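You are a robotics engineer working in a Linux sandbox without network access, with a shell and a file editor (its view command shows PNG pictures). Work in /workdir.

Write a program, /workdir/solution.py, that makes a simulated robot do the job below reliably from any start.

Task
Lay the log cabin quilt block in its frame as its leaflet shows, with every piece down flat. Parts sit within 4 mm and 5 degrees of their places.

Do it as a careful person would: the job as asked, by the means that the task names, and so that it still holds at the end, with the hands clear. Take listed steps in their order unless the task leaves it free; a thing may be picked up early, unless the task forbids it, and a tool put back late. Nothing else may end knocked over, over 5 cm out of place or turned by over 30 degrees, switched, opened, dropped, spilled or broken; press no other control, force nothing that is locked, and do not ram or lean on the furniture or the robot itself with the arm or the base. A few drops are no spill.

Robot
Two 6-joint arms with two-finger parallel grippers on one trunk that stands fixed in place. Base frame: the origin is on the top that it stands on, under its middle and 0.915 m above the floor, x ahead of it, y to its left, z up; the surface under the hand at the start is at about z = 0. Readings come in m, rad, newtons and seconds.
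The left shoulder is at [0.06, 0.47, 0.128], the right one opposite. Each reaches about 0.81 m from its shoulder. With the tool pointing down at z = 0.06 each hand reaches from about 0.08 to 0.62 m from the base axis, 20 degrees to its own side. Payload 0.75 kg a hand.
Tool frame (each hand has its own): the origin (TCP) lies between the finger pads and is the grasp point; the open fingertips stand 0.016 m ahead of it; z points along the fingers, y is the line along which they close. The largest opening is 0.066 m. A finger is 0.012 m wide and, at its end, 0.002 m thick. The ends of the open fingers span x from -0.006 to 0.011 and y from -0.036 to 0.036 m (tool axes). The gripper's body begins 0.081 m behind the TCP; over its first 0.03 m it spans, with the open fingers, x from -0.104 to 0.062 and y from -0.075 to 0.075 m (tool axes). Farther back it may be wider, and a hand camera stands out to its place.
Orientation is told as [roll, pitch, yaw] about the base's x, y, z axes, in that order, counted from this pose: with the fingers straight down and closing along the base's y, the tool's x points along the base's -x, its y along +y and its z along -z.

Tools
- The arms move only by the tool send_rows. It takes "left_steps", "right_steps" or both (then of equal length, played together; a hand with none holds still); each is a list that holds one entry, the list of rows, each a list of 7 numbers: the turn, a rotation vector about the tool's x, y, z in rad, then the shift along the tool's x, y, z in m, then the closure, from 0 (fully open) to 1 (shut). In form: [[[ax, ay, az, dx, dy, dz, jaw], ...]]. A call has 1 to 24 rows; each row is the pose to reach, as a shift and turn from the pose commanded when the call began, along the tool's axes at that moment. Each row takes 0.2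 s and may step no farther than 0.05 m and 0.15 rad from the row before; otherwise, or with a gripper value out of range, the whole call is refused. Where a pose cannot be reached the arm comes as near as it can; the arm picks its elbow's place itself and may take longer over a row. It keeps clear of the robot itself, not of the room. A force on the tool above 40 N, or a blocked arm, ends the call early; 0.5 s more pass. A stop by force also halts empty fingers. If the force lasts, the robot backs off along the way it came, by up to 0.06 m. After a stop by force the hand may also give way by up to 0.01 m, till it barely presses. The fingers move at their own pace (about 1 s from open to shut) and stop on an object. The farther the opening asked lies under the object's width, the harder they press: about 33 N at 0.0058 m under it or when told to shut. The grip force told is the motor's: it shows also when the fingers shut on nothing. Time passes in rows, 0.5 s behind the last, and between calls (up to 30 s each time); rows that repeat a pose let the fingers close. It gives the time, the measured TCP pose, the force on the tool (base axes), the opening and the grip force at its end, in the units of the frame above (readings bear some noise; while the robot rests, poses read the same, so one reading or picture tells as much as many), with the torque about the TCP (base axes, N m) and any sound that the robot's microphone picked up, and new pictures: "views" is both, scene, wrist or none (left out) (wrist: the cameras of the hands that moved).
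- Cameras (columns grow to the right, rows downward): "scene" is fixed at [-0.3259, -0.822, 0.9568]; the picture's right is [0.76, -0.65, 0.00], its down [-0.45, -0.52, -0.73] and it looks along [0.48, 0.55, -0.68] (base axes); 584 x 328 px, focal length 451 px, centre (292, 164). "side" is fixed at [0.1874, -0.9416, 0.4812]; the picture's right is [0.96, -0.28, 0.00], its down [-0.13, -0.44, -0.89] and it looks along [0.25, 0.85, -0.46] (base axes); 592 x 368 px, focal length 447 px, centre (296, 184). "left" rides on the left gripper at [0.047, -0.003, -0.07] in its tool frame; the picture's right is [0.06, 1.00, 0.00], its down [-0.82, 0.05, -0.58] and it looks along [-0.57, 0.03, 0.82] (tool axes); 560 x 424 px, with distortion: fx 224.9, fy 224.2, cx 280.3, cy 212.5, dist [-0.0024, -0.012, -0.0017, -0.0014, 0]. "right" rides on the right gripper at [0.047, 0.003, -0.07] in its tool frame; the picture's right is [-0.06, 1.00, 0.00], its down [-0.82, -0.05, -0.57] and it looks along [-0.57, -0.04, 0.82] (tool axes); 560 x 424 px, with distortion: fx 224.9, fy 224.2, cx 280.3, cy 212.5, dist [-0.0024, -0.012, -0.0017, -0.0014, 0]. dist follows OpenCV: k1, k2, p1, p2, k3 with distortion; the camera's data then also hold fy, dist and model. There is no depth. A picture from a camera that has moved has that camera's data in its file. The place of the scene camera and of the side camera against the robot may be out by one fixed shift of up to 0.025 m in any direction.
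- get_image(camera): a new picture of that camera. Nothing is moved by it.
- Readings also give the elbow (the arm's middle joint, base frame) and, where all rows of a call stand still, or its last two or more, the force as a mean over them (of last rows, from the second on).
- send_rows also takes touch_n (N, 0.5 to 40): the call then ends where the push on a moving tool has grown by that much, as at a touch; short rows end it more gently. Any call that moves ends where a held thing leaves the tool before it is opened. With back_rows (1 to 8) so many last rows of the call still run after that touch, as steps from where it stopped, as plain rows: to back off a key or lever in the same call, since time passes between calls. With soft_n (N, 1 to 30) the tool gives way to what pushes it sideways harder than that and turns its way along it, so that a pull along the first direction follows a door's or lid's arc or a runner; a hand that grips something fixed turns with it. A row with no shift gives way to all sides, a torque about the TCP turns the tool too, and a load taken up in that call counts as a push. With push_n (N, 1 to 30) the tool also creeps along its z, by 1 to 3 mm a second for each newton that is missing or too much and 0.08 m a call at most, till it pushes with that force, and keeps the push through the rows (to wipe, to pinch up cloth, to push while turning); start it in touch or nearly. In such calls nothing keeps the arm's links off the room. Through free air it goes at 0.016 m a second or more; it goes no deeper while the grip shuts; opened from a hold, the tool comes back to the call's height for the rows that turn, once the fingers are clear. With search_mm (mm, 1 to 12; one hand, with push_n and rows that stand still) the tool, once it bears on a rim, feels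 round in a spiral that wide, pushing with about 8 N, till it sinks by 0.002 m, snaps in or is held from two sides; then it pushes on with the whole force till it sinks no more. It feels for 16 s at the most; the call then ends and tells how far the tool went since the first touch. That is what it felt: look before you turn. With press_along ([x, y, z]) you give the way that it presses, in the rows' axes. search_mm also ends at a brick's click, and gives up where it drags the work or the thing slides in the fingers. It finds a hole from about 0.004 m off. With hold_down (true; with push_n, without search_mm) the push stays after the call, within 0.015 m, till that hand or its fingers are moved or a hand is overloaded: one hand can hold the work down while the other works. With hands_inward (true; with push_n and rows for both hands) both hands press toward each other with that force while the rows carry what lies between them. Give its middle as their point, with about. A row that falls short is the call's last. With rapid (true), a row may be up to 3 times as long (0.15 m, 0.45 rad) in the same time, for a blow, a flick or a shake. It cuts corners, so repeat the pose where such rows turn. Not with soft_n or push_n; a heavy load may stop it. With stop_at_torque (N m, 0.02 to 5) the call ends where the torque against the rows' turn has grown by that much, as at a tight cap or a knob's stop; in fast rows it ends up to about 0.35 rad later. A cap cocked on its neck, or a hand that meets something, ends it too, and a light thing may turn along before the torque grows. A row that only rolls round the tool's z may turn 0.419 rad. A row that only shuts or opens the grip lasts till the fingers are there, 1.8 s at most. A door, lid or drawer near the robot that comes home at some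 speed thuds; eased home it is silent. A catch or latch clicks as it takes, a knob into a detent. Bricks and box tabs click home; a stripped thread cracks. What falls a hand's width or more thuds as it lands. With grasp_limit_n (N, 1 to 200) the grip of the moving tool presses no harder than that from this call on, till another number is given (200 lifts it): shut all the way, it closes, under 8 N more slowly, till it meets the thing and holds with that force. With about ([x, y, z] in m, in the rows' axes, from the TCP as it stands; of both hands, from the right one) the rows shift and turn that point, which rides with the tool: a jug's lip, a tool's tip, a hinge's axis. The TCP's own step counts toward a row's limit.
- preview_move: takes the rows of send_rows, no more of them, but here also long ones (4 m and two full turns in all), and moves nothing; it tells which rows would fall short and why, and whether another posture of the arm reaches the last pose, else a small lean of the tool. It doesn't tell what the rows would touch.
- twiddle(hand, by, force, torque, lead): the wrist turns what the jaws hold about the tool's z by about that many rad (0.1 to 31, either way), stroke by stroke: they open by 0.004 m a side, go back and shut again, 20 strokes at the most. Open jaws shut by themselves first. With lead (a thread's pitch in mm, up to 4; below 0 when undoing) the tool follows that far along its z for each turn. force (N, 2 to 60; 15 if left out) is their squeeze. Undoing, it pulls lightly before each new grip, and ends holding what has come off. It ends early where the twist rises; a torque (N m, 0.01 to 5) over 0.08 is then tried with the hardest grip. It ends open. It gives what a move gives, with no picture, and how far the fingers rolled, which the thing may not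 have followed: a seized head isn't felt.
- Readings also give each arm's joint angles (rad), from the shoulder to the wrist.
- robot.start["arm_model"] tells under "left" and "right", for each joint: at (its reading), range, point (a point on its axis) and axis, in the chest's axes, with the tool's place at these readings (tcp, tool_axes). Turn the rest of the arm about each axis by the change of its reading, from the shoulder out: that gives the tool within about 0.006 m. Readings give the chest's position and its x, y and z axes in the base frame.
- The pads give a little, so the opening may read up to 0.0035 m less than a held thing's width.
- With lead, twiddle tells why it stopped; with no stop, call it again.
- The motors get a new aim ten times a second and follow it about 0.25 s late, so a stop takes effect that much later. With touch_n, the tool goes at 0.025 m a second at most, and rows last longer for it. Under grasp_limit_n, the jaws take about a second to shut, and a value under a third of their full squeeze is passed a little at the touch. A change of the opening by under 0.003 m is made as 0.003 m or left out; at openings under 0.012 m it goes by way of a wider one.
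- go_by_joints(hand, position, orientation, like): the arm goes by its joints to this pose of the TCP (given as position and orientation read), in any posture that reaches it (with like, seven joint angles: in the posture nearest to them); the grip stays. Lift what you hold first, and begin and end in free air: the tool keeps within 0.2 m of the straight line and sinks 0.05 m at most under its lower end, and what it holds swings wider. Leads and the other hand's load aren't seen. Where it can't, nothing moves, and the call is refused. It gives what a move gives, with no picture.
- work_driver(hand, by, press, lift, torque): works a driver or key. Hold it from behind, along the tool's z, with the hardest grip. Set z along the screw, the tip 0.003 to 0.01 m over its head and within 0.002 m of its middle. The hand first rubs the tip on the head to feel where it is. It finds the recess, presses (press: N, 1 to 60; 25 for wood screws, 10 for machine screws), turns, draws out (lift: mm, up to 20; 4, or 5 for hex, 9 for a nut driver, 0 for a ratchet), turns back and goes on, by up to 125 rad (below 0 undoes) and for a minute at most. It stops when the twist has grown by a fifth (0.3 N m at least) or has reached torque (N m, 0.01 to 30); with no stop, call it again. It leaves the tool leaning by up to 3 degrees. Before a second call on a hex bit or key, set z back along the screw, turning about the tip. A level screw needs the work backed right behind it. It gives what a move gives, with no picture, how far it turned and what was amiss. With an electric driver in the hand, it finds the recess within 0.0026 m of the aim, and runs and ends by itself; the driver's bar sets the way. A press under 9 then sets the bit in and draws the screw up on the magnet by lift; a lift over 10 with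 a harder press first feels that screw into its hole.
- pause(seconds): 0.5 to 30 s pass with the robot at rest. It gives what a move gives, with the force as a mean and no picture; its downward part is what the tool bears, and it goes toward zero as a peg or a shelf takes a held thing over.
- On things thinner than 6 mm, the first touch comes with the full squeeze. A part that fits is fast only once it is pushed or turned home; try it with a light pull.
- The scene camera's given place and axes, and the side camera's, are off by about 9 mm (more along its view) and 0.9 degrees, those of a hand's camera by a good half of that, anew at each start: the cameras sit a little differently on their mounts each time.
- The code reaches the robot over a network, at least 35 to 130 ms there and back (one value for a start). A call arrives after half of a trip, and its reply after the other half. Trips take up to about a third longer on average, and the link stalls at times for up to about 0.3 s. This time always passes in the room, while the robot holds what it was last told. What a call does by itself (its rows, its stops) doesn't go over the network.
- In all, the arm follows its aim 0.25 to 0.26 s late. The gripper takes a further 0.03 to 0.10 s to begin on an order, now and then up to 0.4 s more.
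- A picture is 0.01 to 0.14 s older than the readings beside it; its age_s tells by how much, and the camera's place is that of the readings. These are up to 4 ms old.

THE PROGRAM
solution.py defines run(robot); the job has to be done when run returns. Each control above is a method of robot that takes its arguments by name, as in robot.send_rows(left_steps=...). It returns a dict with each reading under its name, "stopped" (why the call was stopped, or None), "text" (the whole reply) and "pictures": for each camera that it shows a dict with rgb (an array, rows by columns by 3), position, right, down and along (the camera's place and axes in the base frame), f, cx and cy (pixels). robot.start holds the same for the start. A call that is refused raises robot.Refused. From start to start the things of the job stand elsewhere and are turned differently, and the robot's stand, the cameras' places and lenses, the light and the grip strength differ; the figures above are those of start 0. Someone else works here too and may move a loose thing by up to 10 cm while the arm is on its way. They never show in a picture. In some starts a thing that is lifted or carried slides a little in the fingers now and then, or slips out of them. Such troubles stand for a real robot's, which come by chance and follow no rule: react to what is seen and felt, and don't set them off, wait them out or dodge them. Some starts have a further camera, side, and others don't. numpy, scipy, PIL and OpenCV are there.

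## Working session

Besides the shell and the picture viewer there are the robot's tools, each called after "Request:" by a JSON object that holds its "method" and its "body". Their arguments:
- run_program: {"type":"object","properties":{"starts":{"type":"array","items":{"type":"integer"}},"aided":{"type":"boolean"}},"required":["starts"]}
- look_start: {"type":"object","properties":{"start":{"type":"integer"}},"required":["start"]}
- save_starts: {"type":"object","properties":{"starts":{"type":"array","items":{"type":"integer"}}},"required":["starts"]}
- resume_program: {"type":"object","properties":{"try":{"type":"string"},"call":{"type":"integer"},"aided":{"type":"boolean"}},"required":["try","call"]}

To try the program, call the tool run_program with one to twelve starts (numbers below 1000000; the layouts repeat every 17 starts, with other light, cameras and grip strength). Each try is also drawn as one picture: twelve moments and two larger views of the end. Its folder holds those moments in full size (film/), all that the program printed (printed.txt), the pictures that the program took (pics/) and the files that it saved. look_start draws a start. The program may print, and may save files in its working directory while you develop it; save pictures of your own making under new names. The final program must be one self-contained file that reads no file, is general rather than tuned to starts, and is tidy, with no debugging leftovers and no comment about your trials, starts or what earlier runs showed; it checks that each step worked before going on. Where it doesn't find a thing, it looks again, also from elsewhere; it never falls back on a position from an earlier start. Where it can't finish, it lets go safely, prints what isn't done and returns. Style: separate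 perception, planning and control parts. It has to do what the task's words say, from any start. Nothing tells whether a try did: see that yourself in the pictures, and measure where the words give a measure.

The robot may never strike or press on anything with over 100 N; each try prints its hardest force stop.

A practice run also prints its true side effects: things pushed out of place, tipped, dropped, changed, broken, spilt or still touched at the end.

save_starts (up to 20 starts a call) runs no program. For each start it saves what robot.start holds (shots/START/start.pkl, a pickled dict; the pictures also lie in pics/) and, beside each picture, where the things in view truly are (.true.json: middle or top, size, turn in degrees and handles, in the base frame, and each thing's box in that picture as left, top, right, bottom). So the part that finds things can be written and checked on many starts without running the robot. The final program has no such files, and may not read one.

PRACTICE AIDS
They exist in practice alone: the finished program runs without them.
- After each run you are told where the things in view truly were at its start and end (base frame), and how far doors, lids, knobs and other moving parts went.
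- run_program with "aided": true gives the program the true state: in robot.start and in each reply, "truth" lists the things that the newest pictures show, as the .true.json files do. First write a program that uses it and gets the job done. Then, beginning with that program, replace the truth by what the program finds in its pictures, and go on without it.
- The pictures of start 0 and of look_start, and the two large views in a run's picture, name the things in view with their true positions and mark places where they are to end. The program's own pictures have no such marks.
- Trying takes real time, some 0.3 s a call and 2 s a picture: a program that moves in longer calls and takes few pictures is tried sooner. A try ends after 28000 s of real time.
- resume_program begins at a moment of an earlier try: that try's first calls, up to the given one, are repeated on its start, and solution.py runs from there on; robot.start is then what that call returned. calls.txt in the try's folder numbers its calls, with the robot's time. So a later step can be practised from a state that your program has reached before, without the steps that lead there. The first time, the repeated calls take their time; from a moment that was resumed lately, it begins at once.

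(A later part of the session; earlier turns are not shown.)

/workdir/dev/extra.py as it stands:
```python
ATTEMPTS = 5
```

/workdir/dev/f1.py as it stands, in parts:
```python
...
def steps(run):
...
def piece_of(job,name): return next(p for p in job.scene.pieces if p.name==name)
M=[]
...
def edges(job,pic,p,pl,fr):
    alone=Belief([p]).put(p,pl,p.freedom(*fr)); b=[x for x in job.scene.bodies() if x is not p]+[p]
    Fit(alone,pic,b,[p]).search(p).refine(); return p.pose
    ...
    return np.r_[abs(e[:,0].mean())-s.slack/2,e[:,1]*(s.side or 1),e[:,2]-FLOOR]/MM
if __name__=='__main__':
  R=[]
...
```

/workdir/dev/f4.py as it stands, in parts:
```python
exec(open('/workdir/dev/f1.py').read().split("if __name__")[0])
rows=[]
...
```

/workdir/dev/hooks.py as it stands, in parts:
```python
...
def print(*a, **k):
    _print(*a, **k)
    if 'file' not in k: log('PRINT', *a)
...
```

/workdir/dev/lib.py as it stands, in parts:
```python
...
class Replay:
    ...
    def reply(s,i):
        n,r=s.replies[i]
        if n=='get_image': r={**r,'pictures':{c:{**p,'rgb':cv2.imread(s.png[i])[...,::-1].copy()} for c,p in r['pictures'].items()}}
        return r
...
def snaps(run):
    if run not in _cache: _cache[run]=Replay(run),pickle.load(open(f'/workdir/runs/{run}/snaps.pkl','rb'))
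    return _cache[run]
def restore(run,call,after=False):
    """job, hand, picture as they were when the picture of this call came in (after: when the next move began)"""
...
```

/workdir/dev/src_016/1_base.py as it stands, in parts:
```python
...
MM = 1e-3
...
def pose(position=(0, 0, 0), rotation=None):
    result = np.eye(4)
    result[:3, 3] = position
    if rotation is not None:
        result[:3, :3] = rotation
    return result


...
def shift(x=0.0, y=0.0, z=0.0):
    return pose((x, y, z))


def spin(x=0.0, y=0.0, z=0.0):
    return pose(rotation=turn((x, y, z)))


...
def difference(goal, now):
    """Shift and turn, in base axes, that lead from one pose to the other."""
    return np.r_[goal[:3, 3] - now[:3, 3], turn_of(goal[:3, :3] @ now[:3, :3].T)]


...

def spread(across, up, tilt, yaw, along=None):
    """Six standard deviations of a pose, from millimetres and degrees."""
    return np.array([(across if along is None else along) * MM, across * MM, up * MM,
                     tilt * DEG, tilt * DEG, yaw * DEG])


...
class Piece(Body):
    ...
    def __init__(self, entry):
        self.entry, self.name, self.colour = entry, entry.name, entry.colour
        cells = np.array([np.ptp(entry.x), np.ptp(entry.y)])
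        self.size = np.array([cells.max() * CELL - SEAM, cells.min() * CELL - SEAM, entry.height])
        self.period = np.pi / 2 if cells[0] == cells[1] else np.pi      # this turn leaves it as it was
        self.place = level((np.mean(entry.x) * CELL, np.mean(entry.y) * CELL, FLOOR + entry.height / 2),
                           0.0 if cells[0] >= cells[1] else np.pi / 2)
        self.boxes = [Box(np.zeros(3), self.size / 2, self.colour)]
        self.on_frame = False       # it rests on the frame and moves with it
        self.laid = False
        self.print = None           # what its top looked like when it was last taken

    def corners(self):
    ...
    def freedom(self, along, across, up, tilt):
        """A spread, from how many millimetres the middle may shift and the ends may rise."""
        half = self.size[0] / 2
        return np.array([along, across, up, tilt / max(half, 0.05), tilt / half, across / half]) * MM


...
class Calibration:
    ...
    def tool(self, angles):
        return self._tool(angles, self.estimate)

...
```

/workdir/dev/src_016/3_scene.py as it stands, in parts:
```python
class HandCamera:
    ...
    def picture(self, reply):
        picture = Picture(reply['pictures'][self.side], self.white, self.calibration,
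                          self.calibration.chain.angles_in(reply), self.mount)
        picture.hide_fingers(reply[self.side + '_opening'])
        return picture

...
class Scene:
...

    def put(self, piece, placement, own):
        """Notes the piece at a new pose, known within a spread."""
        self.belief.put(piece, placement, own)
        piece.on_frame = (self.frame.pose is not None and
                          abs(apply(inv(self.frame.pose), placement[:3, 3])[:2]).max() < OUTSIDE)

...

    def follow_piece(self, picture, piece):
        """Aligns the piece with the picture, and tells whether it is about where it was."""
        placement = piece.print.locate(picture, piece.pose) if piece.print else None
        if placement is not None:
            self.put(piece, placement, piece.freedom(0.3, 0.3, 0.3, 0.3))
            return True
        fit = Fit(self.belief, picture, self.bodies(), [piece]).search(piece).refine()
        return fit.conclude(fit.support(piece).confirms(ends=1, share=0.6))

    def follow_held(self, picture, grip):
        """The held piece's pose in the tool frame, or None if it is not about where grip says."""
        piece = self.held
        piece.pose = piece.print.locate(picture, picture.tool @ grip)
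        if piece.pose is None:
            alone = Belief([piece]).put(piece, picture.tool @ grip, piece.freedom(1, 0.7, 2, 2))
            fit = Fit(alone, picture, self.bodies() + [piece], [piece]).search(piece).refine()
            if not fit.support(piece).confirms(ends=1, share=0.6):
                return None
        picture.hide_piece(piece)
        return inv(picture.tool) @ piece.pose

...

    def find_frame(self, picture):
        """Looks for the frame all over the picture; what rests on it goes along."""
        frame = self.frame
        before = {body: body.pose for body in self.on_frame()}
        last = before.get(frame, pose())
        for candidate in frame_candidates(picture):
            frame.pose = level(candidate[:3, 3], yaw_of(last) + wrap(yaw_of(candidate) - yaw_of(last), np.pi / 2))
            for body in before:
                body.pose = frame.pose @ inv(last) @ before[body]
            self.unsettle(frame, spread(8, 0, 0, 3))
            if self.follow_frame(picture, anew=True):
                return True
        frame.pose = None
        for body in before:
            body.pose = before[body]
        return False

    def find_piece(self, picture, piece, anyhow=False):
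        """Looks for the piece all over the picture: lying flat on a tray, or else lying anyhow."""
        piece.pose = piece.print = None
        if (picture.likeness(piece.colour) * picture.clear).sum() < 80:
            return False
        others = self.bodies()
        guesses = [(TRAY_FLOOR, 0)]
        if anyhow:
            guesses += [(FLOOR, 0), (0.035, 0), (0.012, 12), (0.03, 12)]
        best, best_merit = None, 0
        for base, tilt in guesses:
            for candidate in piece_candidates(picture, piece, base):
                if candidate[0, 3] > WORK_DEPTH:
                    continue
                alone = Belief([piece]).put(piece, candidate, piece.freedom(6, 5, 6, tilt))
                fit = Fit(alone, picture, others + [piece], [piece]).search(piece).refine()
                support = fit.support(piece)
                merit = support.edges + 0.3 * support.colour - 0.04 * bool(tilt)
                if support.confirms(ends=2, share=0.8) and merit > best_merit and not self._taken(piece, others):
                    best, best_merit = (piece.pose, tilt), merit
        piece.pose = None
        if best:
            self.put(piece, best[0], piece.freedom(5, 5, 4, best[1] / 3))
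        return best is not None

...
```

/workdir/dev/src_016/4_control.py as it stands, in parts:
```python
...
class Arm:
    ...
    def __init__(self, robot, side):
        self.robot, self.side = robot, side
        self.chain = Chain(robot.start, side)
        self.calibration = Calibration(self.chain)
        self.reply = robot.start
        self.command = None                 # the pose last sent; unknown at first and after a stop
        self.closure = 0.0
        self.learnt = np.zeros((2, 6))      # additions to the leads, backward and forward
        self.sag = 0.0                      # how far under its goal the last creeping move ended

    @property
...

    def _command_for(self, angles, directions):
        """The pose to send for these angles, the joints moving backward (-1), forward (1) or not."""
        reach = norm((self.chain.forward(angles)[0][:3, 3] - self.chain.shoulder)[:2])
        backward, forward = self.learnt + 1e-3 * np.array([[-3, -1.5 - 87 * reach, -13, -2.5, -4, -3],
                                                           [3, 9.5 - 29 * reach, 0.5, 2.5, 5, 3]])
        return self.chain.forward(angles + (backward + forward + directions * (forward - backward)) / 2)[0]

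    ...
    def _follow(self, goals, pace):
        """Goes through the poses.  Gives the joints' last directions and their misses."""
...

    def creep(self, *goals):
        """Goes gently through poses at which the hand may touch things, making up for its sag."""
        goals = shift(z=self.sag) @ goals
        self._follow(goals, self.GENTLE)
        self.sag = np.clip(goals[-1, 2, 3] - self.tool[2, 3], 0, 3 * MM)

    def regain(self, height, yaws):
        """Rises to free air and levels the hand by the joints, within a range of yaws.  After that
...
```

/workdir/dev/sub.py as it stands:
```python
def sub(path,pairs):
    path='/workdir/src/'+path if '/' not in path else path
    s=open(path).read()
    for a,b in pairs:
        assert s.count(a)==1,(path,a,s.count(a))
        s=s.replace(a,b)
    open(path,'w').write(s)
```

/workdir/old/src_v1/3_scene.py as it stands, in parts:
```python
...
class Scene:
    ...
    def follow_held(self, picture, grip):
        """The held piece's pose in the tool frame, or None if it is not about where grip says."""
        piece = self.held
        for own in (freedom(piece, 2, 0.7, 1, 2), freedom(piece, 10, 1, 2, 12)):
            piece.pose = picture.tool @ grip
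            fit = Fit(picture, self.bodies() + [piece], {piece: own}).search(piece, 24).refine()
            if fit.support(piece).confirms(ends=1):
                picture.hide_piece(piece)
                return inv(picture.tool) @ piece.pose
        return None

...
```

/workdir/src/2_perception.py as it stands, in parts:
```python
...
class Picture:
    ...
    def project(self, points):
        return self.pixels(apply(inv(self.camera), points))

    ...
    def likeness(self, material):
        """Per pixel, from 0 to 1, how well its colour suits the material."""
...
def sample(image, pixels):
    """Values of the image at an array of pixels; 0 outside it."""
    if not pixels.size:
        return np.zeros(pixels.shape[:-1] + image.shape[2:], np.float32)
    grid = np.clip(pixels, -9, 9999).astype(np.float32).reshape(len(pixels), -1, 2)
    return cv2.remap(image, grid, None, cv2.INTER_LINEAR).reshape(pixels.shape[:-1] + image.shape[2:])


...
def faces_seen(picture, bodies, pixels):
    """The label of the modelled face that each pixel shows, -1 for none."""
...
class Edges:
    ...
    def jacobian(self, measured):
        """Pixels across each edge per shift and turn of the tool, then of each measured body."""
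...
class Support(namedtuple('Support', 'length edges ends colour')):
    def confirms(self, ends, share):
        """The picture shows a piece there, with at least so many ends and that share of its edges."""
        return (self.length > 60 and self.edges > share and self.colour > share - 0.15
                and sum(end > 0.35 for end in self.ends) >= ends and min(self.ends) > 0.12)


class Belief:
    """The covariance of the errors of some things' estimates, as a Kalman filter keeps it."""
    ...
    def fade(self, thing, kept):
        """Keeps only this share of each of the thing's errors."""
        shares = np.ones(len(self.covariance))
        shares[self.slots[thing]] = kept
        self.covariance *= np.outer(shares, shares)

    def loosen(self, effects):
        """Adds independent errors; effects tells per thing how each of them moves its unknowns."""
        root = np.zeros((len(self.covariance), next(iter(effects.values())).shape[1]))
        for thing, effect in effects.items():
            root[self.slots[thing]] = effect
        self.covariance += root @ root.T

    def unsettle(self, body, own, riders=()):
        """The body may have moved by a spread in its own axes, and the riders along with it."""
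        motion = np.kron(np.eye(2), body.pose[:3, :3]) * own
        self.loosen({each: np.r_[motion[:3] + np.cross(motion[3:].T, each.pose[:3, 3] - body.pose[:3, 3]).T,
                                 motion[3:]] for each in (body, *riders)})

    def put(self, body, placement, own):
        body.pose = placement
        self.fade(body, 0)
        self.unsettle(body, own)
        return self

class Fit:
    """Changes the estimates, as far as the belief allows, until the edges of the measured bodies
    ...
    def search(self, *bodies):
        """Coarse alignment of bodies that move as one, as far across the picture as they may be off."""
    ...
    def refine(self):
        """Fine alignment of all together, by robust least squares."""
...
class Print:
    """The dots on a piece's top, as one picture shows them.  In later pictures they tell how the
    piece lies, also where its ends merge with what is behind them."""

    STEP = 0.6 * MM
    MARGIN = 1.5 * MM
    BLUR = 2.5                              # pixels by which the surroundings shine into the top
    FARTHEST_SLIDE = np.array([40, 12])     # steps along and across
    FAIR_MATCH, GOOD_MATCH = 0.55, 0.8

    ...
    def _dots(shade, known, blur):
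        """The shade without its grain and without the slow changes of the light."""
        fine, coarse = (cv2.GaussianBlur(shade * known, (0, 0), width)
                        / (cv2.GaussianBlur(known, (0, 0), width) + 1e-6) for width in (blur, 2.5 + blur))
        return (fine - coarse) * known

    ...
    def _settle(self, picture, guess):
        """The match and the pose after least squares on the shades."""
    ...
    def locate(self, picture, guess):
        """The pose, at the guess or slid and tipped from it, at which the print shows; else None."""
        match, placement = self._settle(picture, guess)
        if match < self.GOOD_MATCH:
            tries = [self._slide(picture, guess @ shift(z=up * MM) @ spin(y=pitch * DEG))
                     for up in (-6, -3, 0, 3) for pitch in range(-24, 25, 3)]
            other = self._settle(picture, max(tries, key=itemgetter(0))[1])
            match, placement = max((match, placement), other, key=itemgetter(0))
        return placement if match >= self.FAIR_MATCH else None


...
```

```bash
cd /workdir && cat > dev/f5.py <<'E'
exec(open('/workdir/dev/f1.py').read().split("if __name__")[0])
cases=[]
for run in sorted(os.path.basename(d) for d in glob.glob('/workdir/runs/016*')):
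    pr={}
    for s in steps(run):
        if sys.argv[1] not in s['name']: continue
        if s['kind']=='PICK' and len(s['calls'])>=2 and not s['bad']:
            job,h,pic=restore(run,s['calls'][0],True);p=piece_of(job,s['name'])
            if not p.on_frame: pr[s['name']]=(pic,p)
        if s['kind']=='INSERT' and s['name'] in pr:
            hs=[]
            for c in s['calls'][:3]:
                job,h,pic=restore(run,c,True)
                if job.scene.held is not None: pic.clear=h.camera.picture({**h.arm.reply,'pictures':snaps(run)[0].reply(c-1)['pictures']}).clear;hs.append((pic,job.grip))
            if len(hs)>1: cases.append((pr[s['name']],hs))
def test(name):
    sc=[];ms=[];wrong=[];ab=[]
    for (pic0,p),hs in cases:
        P=Print(pic0,p);r=[]
        for pic,grip in hs:
            g=pic.tool@hs[0][1];M.clear();pl=P.locate(pic,g);ms.append(max(M))
            if pl is not None: d=difference(inv(g)@pl,pose());r.append([d[0]/MM,d[2]/MM,d[4]*p.size[0]/2/MM])
        M.clear();P.locate(pic,g@spin(z=np.pi));wrong.append(max(M))
        if len(r)>1: sc.append(np.std(r,0));ab.append(np.mean(r,0))
    print(name.ljust(14),'match',np.percentile(ms,[0,10,50]),'wrong',np.percentile(wrong,[50,100]),'scatter',np.sqrt(np.mean(np.square(sc),0)),'sd',np.std(ab,0))
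np.set_printoptions(precision=2)
d0=Print._dots;test('base')
def mk(win,fl):
    def f(shade,known,blur):
        d=d0(shade,known,blur);v=cv2.GaussianBlur(d*d,(0,0),win)/(cv2.GaussianBlur(known,(0,0),win)+1e-6)
        return d/np.sqrt(v+fl*(d*d).sum()/(known.sum()+1)+1e-12)
    return staticmethod(f)
for win,fl in((6,.1),(12,.1),(12,.02),(20,.05)): Print._dots=mk(win,fl);test(f'{win} {fl}')
def mk2(w):
    def f(shade,known,blur):
        fine,coarse=(cv2.GaussianBlur(shade*known,(0,0),x)/(cv2.GaussianBlur(known,(0,0),x)+1e-6) for x in (blur,w+blur));return (fine-coarse)*known
    return f
d0=mk2(1.2);Print._dots=staticmethod(d0);test('narrow');Print._dots=mk(12,.1);test('narrow+norm')
E
export OMP_NUM_THREADS=1; python3 dev/f5.py "long yellow" > v/f1a.txt & python3 dev/f5.py "short cream" > v/f1b.txt; wait; cat v/f1a.txt v/f1b.txt
```

```text
base           match [0.77 0.79 0.82] wrong [0.18 0.24] scatter [0.08 0.17 0.21] sd [0.64 0.35 1.54]
6 0.1          match [0.65 0.7  0.77] wrong [0.23 0.28] scatter [0.08 0.16 0.15] sd [0.65 0.32 1.5 ]
12 0.1         match [0.75 0.78 0.83] wrong [0.22 0.26] scatter [0.08 0.15 0.15] sd [0.64 0.3  1.5 ]
12 0.02        match [0.73 0.77 0.82] wrong [0.21 0.25] scatter [0.08 0.16 0.14] sd [0.63 0.3  1.49]
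20 0.05        match [0.78 0.81 0.85] wrong [0.22 0.26] scatter [0.08 0.16 0.17] sd [0.63 0.3  1.5 ]
narrow         match [0.78 0.82 0.85] wrong [0.21 0.27] scatter [0.06 0.13 0.16] sd [0.64 0.33 1.58]
narrow+norm    match [0.71 0.8  0.85] wrong [0.21 0.28] scatter [0.05 0.1  0.13] sd [0.64 0.29 1.47]
base           match [0.82 0.84 0.89] wrong [0.29 0.37] scatter [0.2  0.19 0.16] sd [0.45 0.49 0.35]
6 0.1          match [0.81 0.82 0.89] wrong [0.34 0.41] scatter [0.25 0.23 0.19] sd [0.52 0.59 0.39]
12 0.1         match [0.85 0.86 0.91] wrong [0.35 0.4 ] scatter [0.24 0.22 0.19] sd [0.53 0.59 0.39]
12 0.02        match [0.85 0.86 0.91] wrong [0.35 0.4 ] scatter [0.24 0.22 0.19] sd [0.53 0.59 0.4 ]
20 0.05        match [0.85 0.86 0.9 ] wrong [0.34 0.38] scatter [0.22 0.21 0.18] sd [0.49 0.55 0.38]
narrow         match [0.84 0.86 0.92] wrong [0.25 0.32] scatter [0.16 0.17 0.1 ] sd [0.46 0.52 0.37]
narrow+norm    match [0.86 0.87 0.94] wrong [0.32 0.37] scatter [0.17 0.18 0.12] sd [0.52 0.58 0.4 ]
```

```bash
cd /workdir && python3 - <<'E'
exec(open('/workdir/dev/sub.py').read())
sub('1_base.py',[
('''def spread(across''','''def carried(motions, origin, other):
    """What small shifts and turns (the columns) about one pose's origin are for another pose."""
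    return np.r_[motions[:3] + np.cross(motions[3:].T, other[:3, 3] - origin[:3, 3]).T, motions[3:]]


def spread(across'''),
('''        self.print = None           # what its top looked like when it was last taken
''','''        self.print = None           # what its top looks like
'''),
])
sub('2_perception.py',[
('for width in (blur, 2.5 + blur))','for width in (blur, 1.5 + blur))'),
('''            other = self._settle(picture, max(tries, key=itemgetter(0))[1])
            match, placement = max((match, placement), other, key=itemgetter(0))
''','''            other = self._settle(picture, max(tries, key=itemgetter(0))[1])
            if other[0] > match + 0.05:
                match, placement = other
'''),
('''        motion = np.kron(np.eye(2), body.pose[:3, :3]) * own
        self.loosen({each: np.r_[motion[:3] + np.cross(motion[3:].T, each.pose[:3, 3] - body.pose[:3, 3]).T,
                                 motion[3:]] for each in (body, *riders)})

    def put(self, body, placement, own):
        body.pose = placement
        self.fade(body, 0)
        self.unsettle(body, own)
''','''        motions = np.kron(np.eye(2), body.pose[:3, :3]) * own
        self.loosen({each: carried(motions, body.pose, each.pose) for each in (body, *riders)})

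    def put(self, body, placement, own, witness=None):
        """Starts the body anew at a pose.  If a picture or an arm is the witness of that pose, the
        body shares the errors of its calibration, except where the spread is zero."""
        body.pose = placement
        self.fade(body, 0)
        if witness:
            shared = carried(witness.calibration.jacobian(witness.angles), witness.tool, placement)
            transfer = np.eye(len(self.covariance))
            transfer[self.slots[body], self.slots[witness.calibration]] = shared * np.c_[own > 0]
            self.covariance = transfer @ self.covariance @ transfer.T
        self.unsettle(body, own)
'''),
])
sub('3_scene.py',[
('''    def put(self, piece, placement, own):
        """Notes the piece at a new pose, known within a spread."""
        self.belief.put(piece, placement, own)
''','''    def put(self, piece, placement, own, witness):
        """Notes the piece at a new pose, which a picture or an arm tells within a spread."""
        self.belief.put(piece, placement, own, witness)
'''),
('''        placement = piece.print.locate(picture, piece.pose) if piece.print else None
        if placement is not None:
            self.put(piece, placement, piece.freedom(0.3, 0.3, 0.3, 0.3))
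            return True
''','''        if self._follow_print(picture, piece):
            self.put(piece, piece.pose, piece.freedom(0.5, 0.3, 0.7, 0.7), picture)
            return True
'''),
('''        piece.pose = piece.print.locate(picture, picture.tool @ grip)
        if piece.pose is None:
            alone = Belief([piece]).put(piece, picture.tool @ grip, piece.freedom(1, 0.7, 2, 2))
            fit = Fit(alone, picture, self.bodies() + [piece], [piece]).search(piece).refine()
            if not fit.support(piece).confirms(ends=1, share=0.6):
                return None
''','''        piece.pose = picture.tool @ grip
        if not self._follow_print(picture, piece):
            fit = self._fit_alone(picture, piece, piece.pose, piece.freedom(1, 0.7, 2, 2))
            if not fit.support(piece).confirms(ends=1, share=0.6):
                return None
'''),
('''    def follow_piece(self, picture, piece):
''','''    def _fit_alone(self, picture, piece, guess, own):
        """Aligns the piece's edges with the picture, leaving all else as it is."""
        bodies = [body for body in self.bodies() if body is not piece] + [piece]
        return Fit(Belief([piece]).put(piece, guess, own), picture, bodies, [piece]).search(piece).refine()

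    def _follow_print(self, picture, piece):
        """Aligns the piece by its print, if that shows near by, and then by its edges."""
        placement = piece.print.locate(picture, piece.pose) if piece.print else None
        if placement is not None:
            self._fit_alone(picture, piece, placement, piece.freedom(0.6, 0.4, 0.8, 1.2))
        return placement is not None

    def follow_piece(self, picture, piece):
'''),
('''                alone = Belief([piece]).put(piece, candidate, piece.freedom(6, 5, 6, tilt))
                fit = Fit(alone, picture, others + [piece], [piece]).search(piece).refine()
                support = fit.support(piece)
''','''                support = self._fit_alone(picture, piece, candidate, piece.freedom(6, 5, 6, tilt)).support(piece)
'''),
('''piece.freedom(5, 5, 4, best[1] / 3))''','''piece.freedom(4, 4, 3, best[1] / 3), picture)'''),
('''    def find_frame(self, picture):
''','''    def clutter(self, picture, points):
        """The share of the points at which the picture shows a piece's colour, but the model no piece."""
        pixels = picture.project(points)
        free = (faces_seen(picture, self.bodies(), pixels) < 0) * sample(picture.clear, pixels)
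        colours = {piece.colour for piece in self.pieces if not piece.laid}
        return np.mean(free * np.max([sample(picture.likeness(colour), pixels) for colour in colours], axis=0))

    def find_frame(self, picture):
'''),
])
sub('4_control.py',[
('''        self.sag = 0.0                      # how far under its goal the last creeping move ended
''',''),
('''        self.sag = 0.0
        directions''','''        directions'''),
('''    def creep(self, *goals):
        """Goes gently through poses at which the hand may touch things, making up for its sag."""
        goals = shift(z=self.sag) @ goals
        self._follow(goals, self.GENTLE)
        self.sag = np.clip(goals[-1, 2, 3] - self.tool[2, 3], 0, 3 * MM)

''',''),
])
E
grep -n "creep\|sag" src/* dev/hooks.py
```

```text
src/4_control.py:12:    that the joints do not creep on.
src/5_planning.py:348:        hand.arm.creep(*map(self.tool_for, placements))
src/5_planning.py:362:        hand.arm.creep(self.tool_for(seat.at(0, -3 * MM, lowest, lowest)))
dev/hooks.py:83:@_wrap(Arm, 'creep')
dev/hooks.py:86:    log('  move', s.side[0], goals[-1][:3, 3] / MM, round(yaw_of(goals[-1] @ FINGERS_DOWN) / DEG), 'miss', difference(s.tool, goals[-1]) / _U, 'calls 1 sag', round(s.sag / MM, 1))
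```

```bash
cd /workdir && python3 -c "import mujoco" 2>&1 | tail -1; ls shots | tr '\n' ' '; python3 - <<'E'
import json,glob,numpy as np
f=sorted(glob.glob('/workdir/shots/0/pics/*scene*.true.json'))[0]
d=json.load(open(f)); 
t=d if isinstance(d,list) else d.get('things',d)
for x in t: print({k:v for k,v in x.items() if k!='box'}) if isinstance(x,dict) and ('log' not in str(x.get('name')) or 'long blue' in str(x.get('name'))) else None
E
```

```text
0 1 10 11 12 13 14 15 16 2 3 4 5 6 7 8 9 {'name': 'quilt block frame', 'centre': [0.255, -0.1, 0.012], 'size': [0.236, 0.236, 0.023], 'yaw': -1.0, 'tilt': 0, 'foot_top_z': [0.0, 0.023]}
{'name': 'long blue log', 'centre': [0.259, 0.295, 0.013], 'size': [0.2, 0.024, 0.015], 'yaw': 1.0, 'tilt': 0, 'foot_top_z': [0.005, 0.02]}
{'name': 'red hearth square', 'centre': [0.24, -0.495, 0.025], 'size': [0.05, 0.05, 0.039], 'yaw': 7.0, 'tilt': 0, 'foot_top_z': [0.005, 0.044]}
{'name': 'cocoa packet', 'centre': [0.511, -0.034, 0.01], 'size': [0.062, 0.045, 0.009], 'yaw': -98.0, 'tilt': 0, 'foot_top_z': [0.005, 0.014]}
```

```bash
cd /workdir && python3 -c "import mujoco; print(mujoco.__version__)"; python3 - <<'E'
import json,glob,numpy as np
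for s in range(17):
    T={}
    for f in sorted(glob.glob(f'/workdir/shots/{s}/pics/*.true.json')):
        d=json.load(open(f)); t=d if isinstance(d,list) else d.get('things',d)
        for x in t: T.setdefault(x['name'],x)
    F=T['quilt block frame'];print(s,F['centre'][:2],F['yaw'],[(n,x['centre'][:2],x['yaw']) for n,x in T.items() if 'tray' in n], 'ymin left',min(x['centre'][1] for n,x in T.items() if 'log' in n and x['centre'][1]>0),'ymax right',max(x['centre'][1] for n,x in T.items() if 'log' in n and x['centre'][1]<0))
print(list(T))
E
```

```text
3.10.0
0 [0.255, -0.1] -1.0 [('long log tray', [0.261, 0.202], -89.0)] ymin left 0.114 ymax right -0.297
1 [0.287, -0.096] -9.0 [] ymin left 0.118 ymax right -0.322
2 [0.213, -0.119] -88.0 [('short log tray', [0.306, -0.413], -79.0)] ymin left 0.129 ymax right -0.306
3 [0.291, -0.122] -89.0 [('long log tray', [0.259, 0.218], -80.0)] ymin left 0.131 ymax right -0.318
4 [0.244, -0.083] -96.0 [('short log tray', [0.326, -0.404], -80.0), ('long log tray', [0.268, 0.228], -90.0)] ymin left 0.141 ymax right -0.299
5 [0.27, -0.075] -89.0 [('short log tray', [0.341, -0.359], -89.0), ('long log tray', [0.242, 0.199], -87.0)] ymin left 0.111 ymax right -0.264
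6 [0.262, -0.09] 10.0 [('long log tray', [0.276, 0.201], -89.0), ('short log tray', [0.347, -0.413], -80.0)] ymin left 0.114 ymax right -0.308
7 [0.246, -0.075] -92.0 [] ymin left 0.142 ymax right -0.286
8 [0.24, -0.078] -94.0 [('long log tray', [0.282, 0.217], -89.0)] ymin left 0.129 ymax right -0.278
9 [0.243, -0.129] 7.0 [('short log tray', [0.31, -0.422], -87.0), ('long log tray', [0.248, 0.199], -89.0)] ymin left 0.112 ymax right -0.326
10 [0.219, -0.059] -179.0 [('short log tray', [0.334, -0.336], -89.0), ('long log tray', [0.247, 0.234], -98.0)] ymin left 0.15 ymax right -0.242
11 [0.226, -0.076] -93.0 [] ymin left 0.122 ymax right -0.282
12 [0.283, -0.09] -101.0 [] ymin left 0.132 ymax right -0.307
13 [0.294, -0.08] -92.0 [('short log tray', [0.3, -0.366], -89.0)] ymin left 0.114 ymax right -0.271
14 [0.247, -0.1] 169.0 [] ymin left 0.127 ymax right -0.303
15 [0.244, -0.08] -86.0 [] ymin left 0.135 ymax right -0.261
16 [0.217, -0.081] -99.0 [('short log tray', [0.33, -0.4], -82.0)] ymin left 0.143 ymax right -0.297
['quilt block frame', 'long blue log', 'short blue log', 'long pink log', 'short pink log', 'long purple log', 'short purple log', 'long yellow log', 'short yellow log', 'long green log', 'short green log', 'long cream log', 'short cream log', 'red hearth square', 'jar candle', 'short log tray']
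```

```bash
cd /workdir && wc -l src/*.py dev/hooks.py dev/extra.py && cat src/1_base.py
```

```text
  292 src/1_base.py
  543 src/2_perception.py
  240 src/3_scene.py
  126 src/4_control.py
  485 src/5_planning.py
  116 dev/hooks.py
    1 dev/extra.py
 1803 total
"""Lay the log cabin quilt block in its frame.

The file has five parts: geometry, models (of the block and of the arms), perception, control and
planning.  Lengths are in metres, angles in radians, poses are 4 x 4 matrices in the base frame.
"""
from collections import namedtuple
from operator import itemgetter

import cv2
import numpy as np
from numpy.linalg import inv, norm
from scipy.ndimage import gaussian_filter1d
from scipy.spatial.transform import Rotation

MM = 1e-3
DEG = np.pi / 180


# ======================================================================================
# Geometry
# ======================================================================================

def pose(position=(0, 0, 0), rotation=None):
    result = np.eye(4)
    result[:3, 3] = position
    if rotation is not None:
        result[:3, :3] = rotation
    return result


def turn(vector):
    return Rotation.from_rotvec(vector).as_matrix()


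def turn_of(rotation):
    return Rotation.from_matrix(rotation[:3, :3]).as_rotvec()


def shift(x=0.0, y=0.0, z=0.0):
    return pose((x, y, z))


def spin(x=0.0, y=0.0, z=0.0):
    return pose(rotation=turn((x, y, z)))


def twist(step):
    return pose(step[:3], turn(step[3:]))


def level(position, yaw):
    return pose(position, turn((0, 0, yaw)))


def yaw_of(placement):
    return np.arctan2(placement[1, 0], placement[0, 0])


def tilt_of(placement):
    return np.arccos(np.clip(placement[2, 2], -1, 1))


def apply(placement, points):
    return np.asarray(points) @ placement[:3, :3].T + placement[:3, 3]


def difference(goal, now):
    """Shift and turn, in base axes, that lead from one pose to the other."""
    return np.r_[goal[:3, 3] - now[:3, 3], turn_of(goal[:3, :3] @ now[:3, :3].T)]


def displaced(placement, step):
    """The pose shifted, and turned about its own origin, in base axes."""
    return pose(placement[:3, 3] + step[:3], turn(step[3:]) @ placement[:3, :3])


def carried(motions, origin, other):
    """What small shifts and turns (the columns) about one pose's origin are for another pose."""
    return np.r_[motions[:3] + np.cross(motions[3:].T, other[:3, 3] - origin[:3, 3]).T, motions[3:]]


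def spread(across, up, tilt, yaw, along=None):
    """Six standard deviations of a pose, from millimetres and degrees."""
    return np.array([(across if along is None else along) * MM, across * MM, up * MM,
                     tilt * DEG, tilt * DEG, yaw * DEG])


def wrap(angle, period=2 * np.pi):
    return (angle + period / 2) % period - period / 2


def unit(vectors):
    return vectors / np.maximum(norm(vectors, axis=-1, keepdims=True), 1e-12)


def ramp(value, zero, one):
    return np.clip((value - zero) / (one - zero), 0, 1)


FINGERS_DOWN = pose(rotation=np.diag([-1.0, 1.0, -1.0]))


def read_tool(reply, side):
    rotation = Rotation.from_euler('xyz', reply[side + '_orientation']).as_matrix()
    return pose(reply[side + '_position'], rotation) @ FINGERS_DOWN


# ======================================================================================
# Models
# ======================================================================================

class Mishap(Exception):
    """A step did not go as planned; it can be tried again."""


CELL = 25 * MM              # the pattern's grid
SEAM = 0.5 * MM             # a piece is this much smaller than its cells
FLOOR = 16 * MM             # height of the frame's floor
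RIM_TOP = 23 * MM
RIM_SHOULDER = 21.5 * MM    # where the outline of the rounded rim shows
OPENING = 100.5 * MM        # half the width inside the rim
OUTSIDE = 118.25 * MM       # half the width of the frame
TRAY_FLOOR = 5 * MM
WORK_DEPTH = 0.47           # what stands farther ahead is no part of the job

# The leaflet's view from above, in the order of its steps.  x and y are ranges of cells,
# x away from the robot and y to its left.
Entry = namedtuple('Entry', 'name colour x y height')
PATTERN = (
    Entry('long blue log', 'blue', (-4, 4), (3, 4), 15 * MM),
    Entry('short blue log', 'blue', (-4, -3), (-4, 3), 15 * MM),
    Entry('long pink log', 'pink', (-3, 4), (-4, -3), 15 * MM),
    Entry('short pink log', 'pink', (3, 4), (-3, 3), 15 * MM),
    Entry('long purple log', 'purple', (-3, 3), (2, 3), 23 * MM),
    Entry('short purple log', 'purple', (-3, -2), (-3, 2), 23 * MM),
    Entry('long yellow log', 'yellow', (-2, 3), (-3, -2), 23 * MM),
    Entry('short yellow log', 'yellow', (2, 3), (-2, 2), 23 * MM),
    Entry('long green log', 'green', (-2, 2), (1, 2), 31 * MM),
    Entry('short green log', 'green', (-2, -1), (-2, 1), 31 * MM),
    Entry('long cream log', 'cream', (-1, 2), (-2, -1), 31 * MM),
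    Entry('short cream log', 'cream', (1, 2), (-1, 1), 31 * MM),
    Entry('red hearth square', 'red', (-1, 1), (-1, 1), 39 * MM),
)

Box = namedtuple('Box', 'centre half material')


class Body:
    """A rigid thing, made of boxes.  Its pose is None while it is not known."""

    UNKNOWNS = 6
    pose = None

    @property
    def estimate(self):
        return self.pose

    def adjust(self, estimate, step):
        self.pose = displaced(estimate, step)


class Frame(Body):
    """A wooden slab with four rim bars.  Its origin is on the table, under its middle."""

    name = 'frame'
    on_frame = True

    def __init__(self):
        self.boxes = [Box(np.array([0, 0, FLOOR / 2]), np.array([OUTSIDE, OUTSIDE, FLOOR / 2]), 'wood')]
        width = 8.75 * MM
        middle = OUTSIDE - width
        for quarter in range(4):
            rotation = turn((0, 0, quarter * np.pi / 2))
            self.boxes.append(Box(rotation @ (middle, width, (FLOOR + RIM_SHOULDER) / 2),
                                  abs(rotation @ (width, middle, (RIM_SHOULDER - FLOOR) / 2)), 'rim'))


class Piece(Body):
    """A log or the hearth.  Its origin is its middle, x runs along it and z is up."""

    def __init__(self, entry):
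        self.entry, self.name, self.colour = entry, entry.name, entry.colour
        cells = np.array([np.ptp(entry.x), np.ptp(entry.y)])
        self.size = np.array([cells.max() * CELL - SEAM, cells.min() * CELL - SEAM, entry.height])
        self.period = np.pi / 2 if cells[0] == cells[1] else np.pi      # this turn leaves it as it was
        self.place = level((np.mean(entry.x) * CELL, np.mean(entry.y) * CELL, FLOOR + entry.height / 2),
                           0.0 if cells[0] >= cells[1] else np.pi / 2)
        self.boxes = [Box(np.zeros(3), self.size / 2, self.colour)]
        self.on_frame = False       # it rests on the frame and moves with it
        self.laid = False
        self.print = None           # what its top looks like

    def corners(self):
        return apply(self.pose, (np.indices((2, 2, 2)).reshape(3, -1).T - 0.5) * self.size)

    def freedom(self, along, across, up, tilt):
        """A spread, from how many millimetres the middle may shift and the ends may rise."""
        half = self.size[0] / 2
        return np.array([along, across, up, tilt / max(half, 0.05), tilt / half, across / half]) * MM


class Chain:
    """The kinematics of one arm, from the robot's own model."""

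    JOINTS = [0, 1, 3, 4, 5, 6]
    STRAIGHTEST_ELBOW = 0.5

    def __init__(self, start, side):
        model, chest = start['arm_model'][side], np.asarray(start['chest position'])
        self.side = side
        self.rest = np.array(model['at'])[self.JOINTS]
        self.points = np.array(model['point'])[self.JOINTS] + chest
        self.axes = unit(np.array(model['axis'])[self.JOINTS])
        self.tool = pose(model['tcp'] + chest, Rotation.from_matrix(np.transpose(model['tool_axes'])).as_matrix())
        self.shoulder = self.points[1]
        self.wrist = apply(inv(self.tool), self.points[4])
        stretched = self.rest.copy()
        stretched[2] = self.STRAIGHTEST_ELBOW
        self.span = norm(apply(self.forward(stretched)[0], self.wrist) - self.shoulder)

    def forward(self, angles):
        """The tool's pose and its Jacobian."""
        motion, points, axes = np.eye(4), [], []
        for point, axis, rotation in zip(self.points, self.axes, turn(self.axes * (angles - self.rest)[:, None])):
            points.append(apply(motion, point))
            axes.append(motion[:3, :3] @ axis)
            motion = motion @ pose(point - rotation @ point, rotation)
        tool = motion @ self.tool
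        return tool, np.hstack([np.cross(axes, tool[:3, 3] - points), axes]).T

    def inverse(self, goal, angles):
        for _ in range(30):
            tool, jacobian = self.forward(angles)
            error = difference(goal, tool)
            if abs(error).max() < 1e-6:
                return angles
            step = np.linalg.solve(jacobian.T @ jacobian + 1e-6 * np.eye(6), jacobian.T @ error)
            angles = angles + step / max(1, abs(step).max() / 0.2)
        raise Mishap('a pose is out of reach')

    def angles_in(self, reply):
        """The joint angles that give the pose read, which is finer than the angles read."""
        return self.inverse(read_tool(reply, self.side), np.array(reply[self.side + '_joint angles'])[self.JOINTS])

    def reaches(self, tool):
        return norm(apply(tool, self.wrist) - self.shoulder) <= self.span

    def drawn_in(self, tool):
        """The pose, moved level toward the shoulder if it is beyond reach."""
        out = apply(tool, self.wrist) - self.shoulder
        excess = norm(out[:2]) - np.sqrt(max(self.span ** 2 - out[2] ** 2, 0.01))
        return shift(*-unit(out[:2]) * max(excess, 0)) @ tool


class Calibration:
    """Where the middle between an arm's fingers truly is, for the angles that its motors read.

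    The unknowns are the errors of the arm's foot, of its joints' zeros and of the hand, and a
    remainder that holds only nearby.
    """

    UNKNOWNS = 24
    FOOT, ZEROS, HAND, REMAINDER = (slice(first, first + 6) for first in range(0, UNKNOWNS, 6))
    SPREAD = np.r_[spread(3, 5, 0.4, 0), np.array([0.6, 0.6, 0.6, 2.6, 1.7, 2.6]) * DEG,
                   spread(0.5, 2, 0.25, 0), spread(0.4, 0.4, 0.12, 0.1)]
    PADS = shift(x=3.5 * MM)        # their middle lies off the axis of the last joint

    def __init__(self, chain):
        self.chain, self.estimate = chain, np.zeros(self.UNKNOWNS)

    def adjust(self, estimate, step):
        self.estimate = estimate + step

    def _ends(self, estimate):
        foot = pose(self.chain.shoulder) @ twist(estimate[self.FOOT]) @ pose(-self.chain.shoulder)
        return foot, self.PADS @ twist(estimate[self.HAND]) @ twist(estimate[self.REMAINDER])

    def _tool(self, angles, estimate):
        foot, hand = self._ends(estimate)
        return foot @ self.chain.forward(angles + estimate[self.ZEROS])[0] @ hand

    def tool(self, angles):
        return self._tool(angles, self.estimate)

    def angles_for(self, tool, near):
        (foot, hand), zeros = self._ends(self.estimate), self.estimate[self.ZEROS]
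        return self.chain.inverse(inv(foot) @ tool @ inv(hand), near + zeros) - zeros

    def jacobian(self, angles):
        tool = self.tool(angles)
        return np.transpose([difference(self._tool(angles, self.estimate + step), tool) / 1e-5
                             for step in 1e-5 * np.eye(self.UNKNOWNS)])
```

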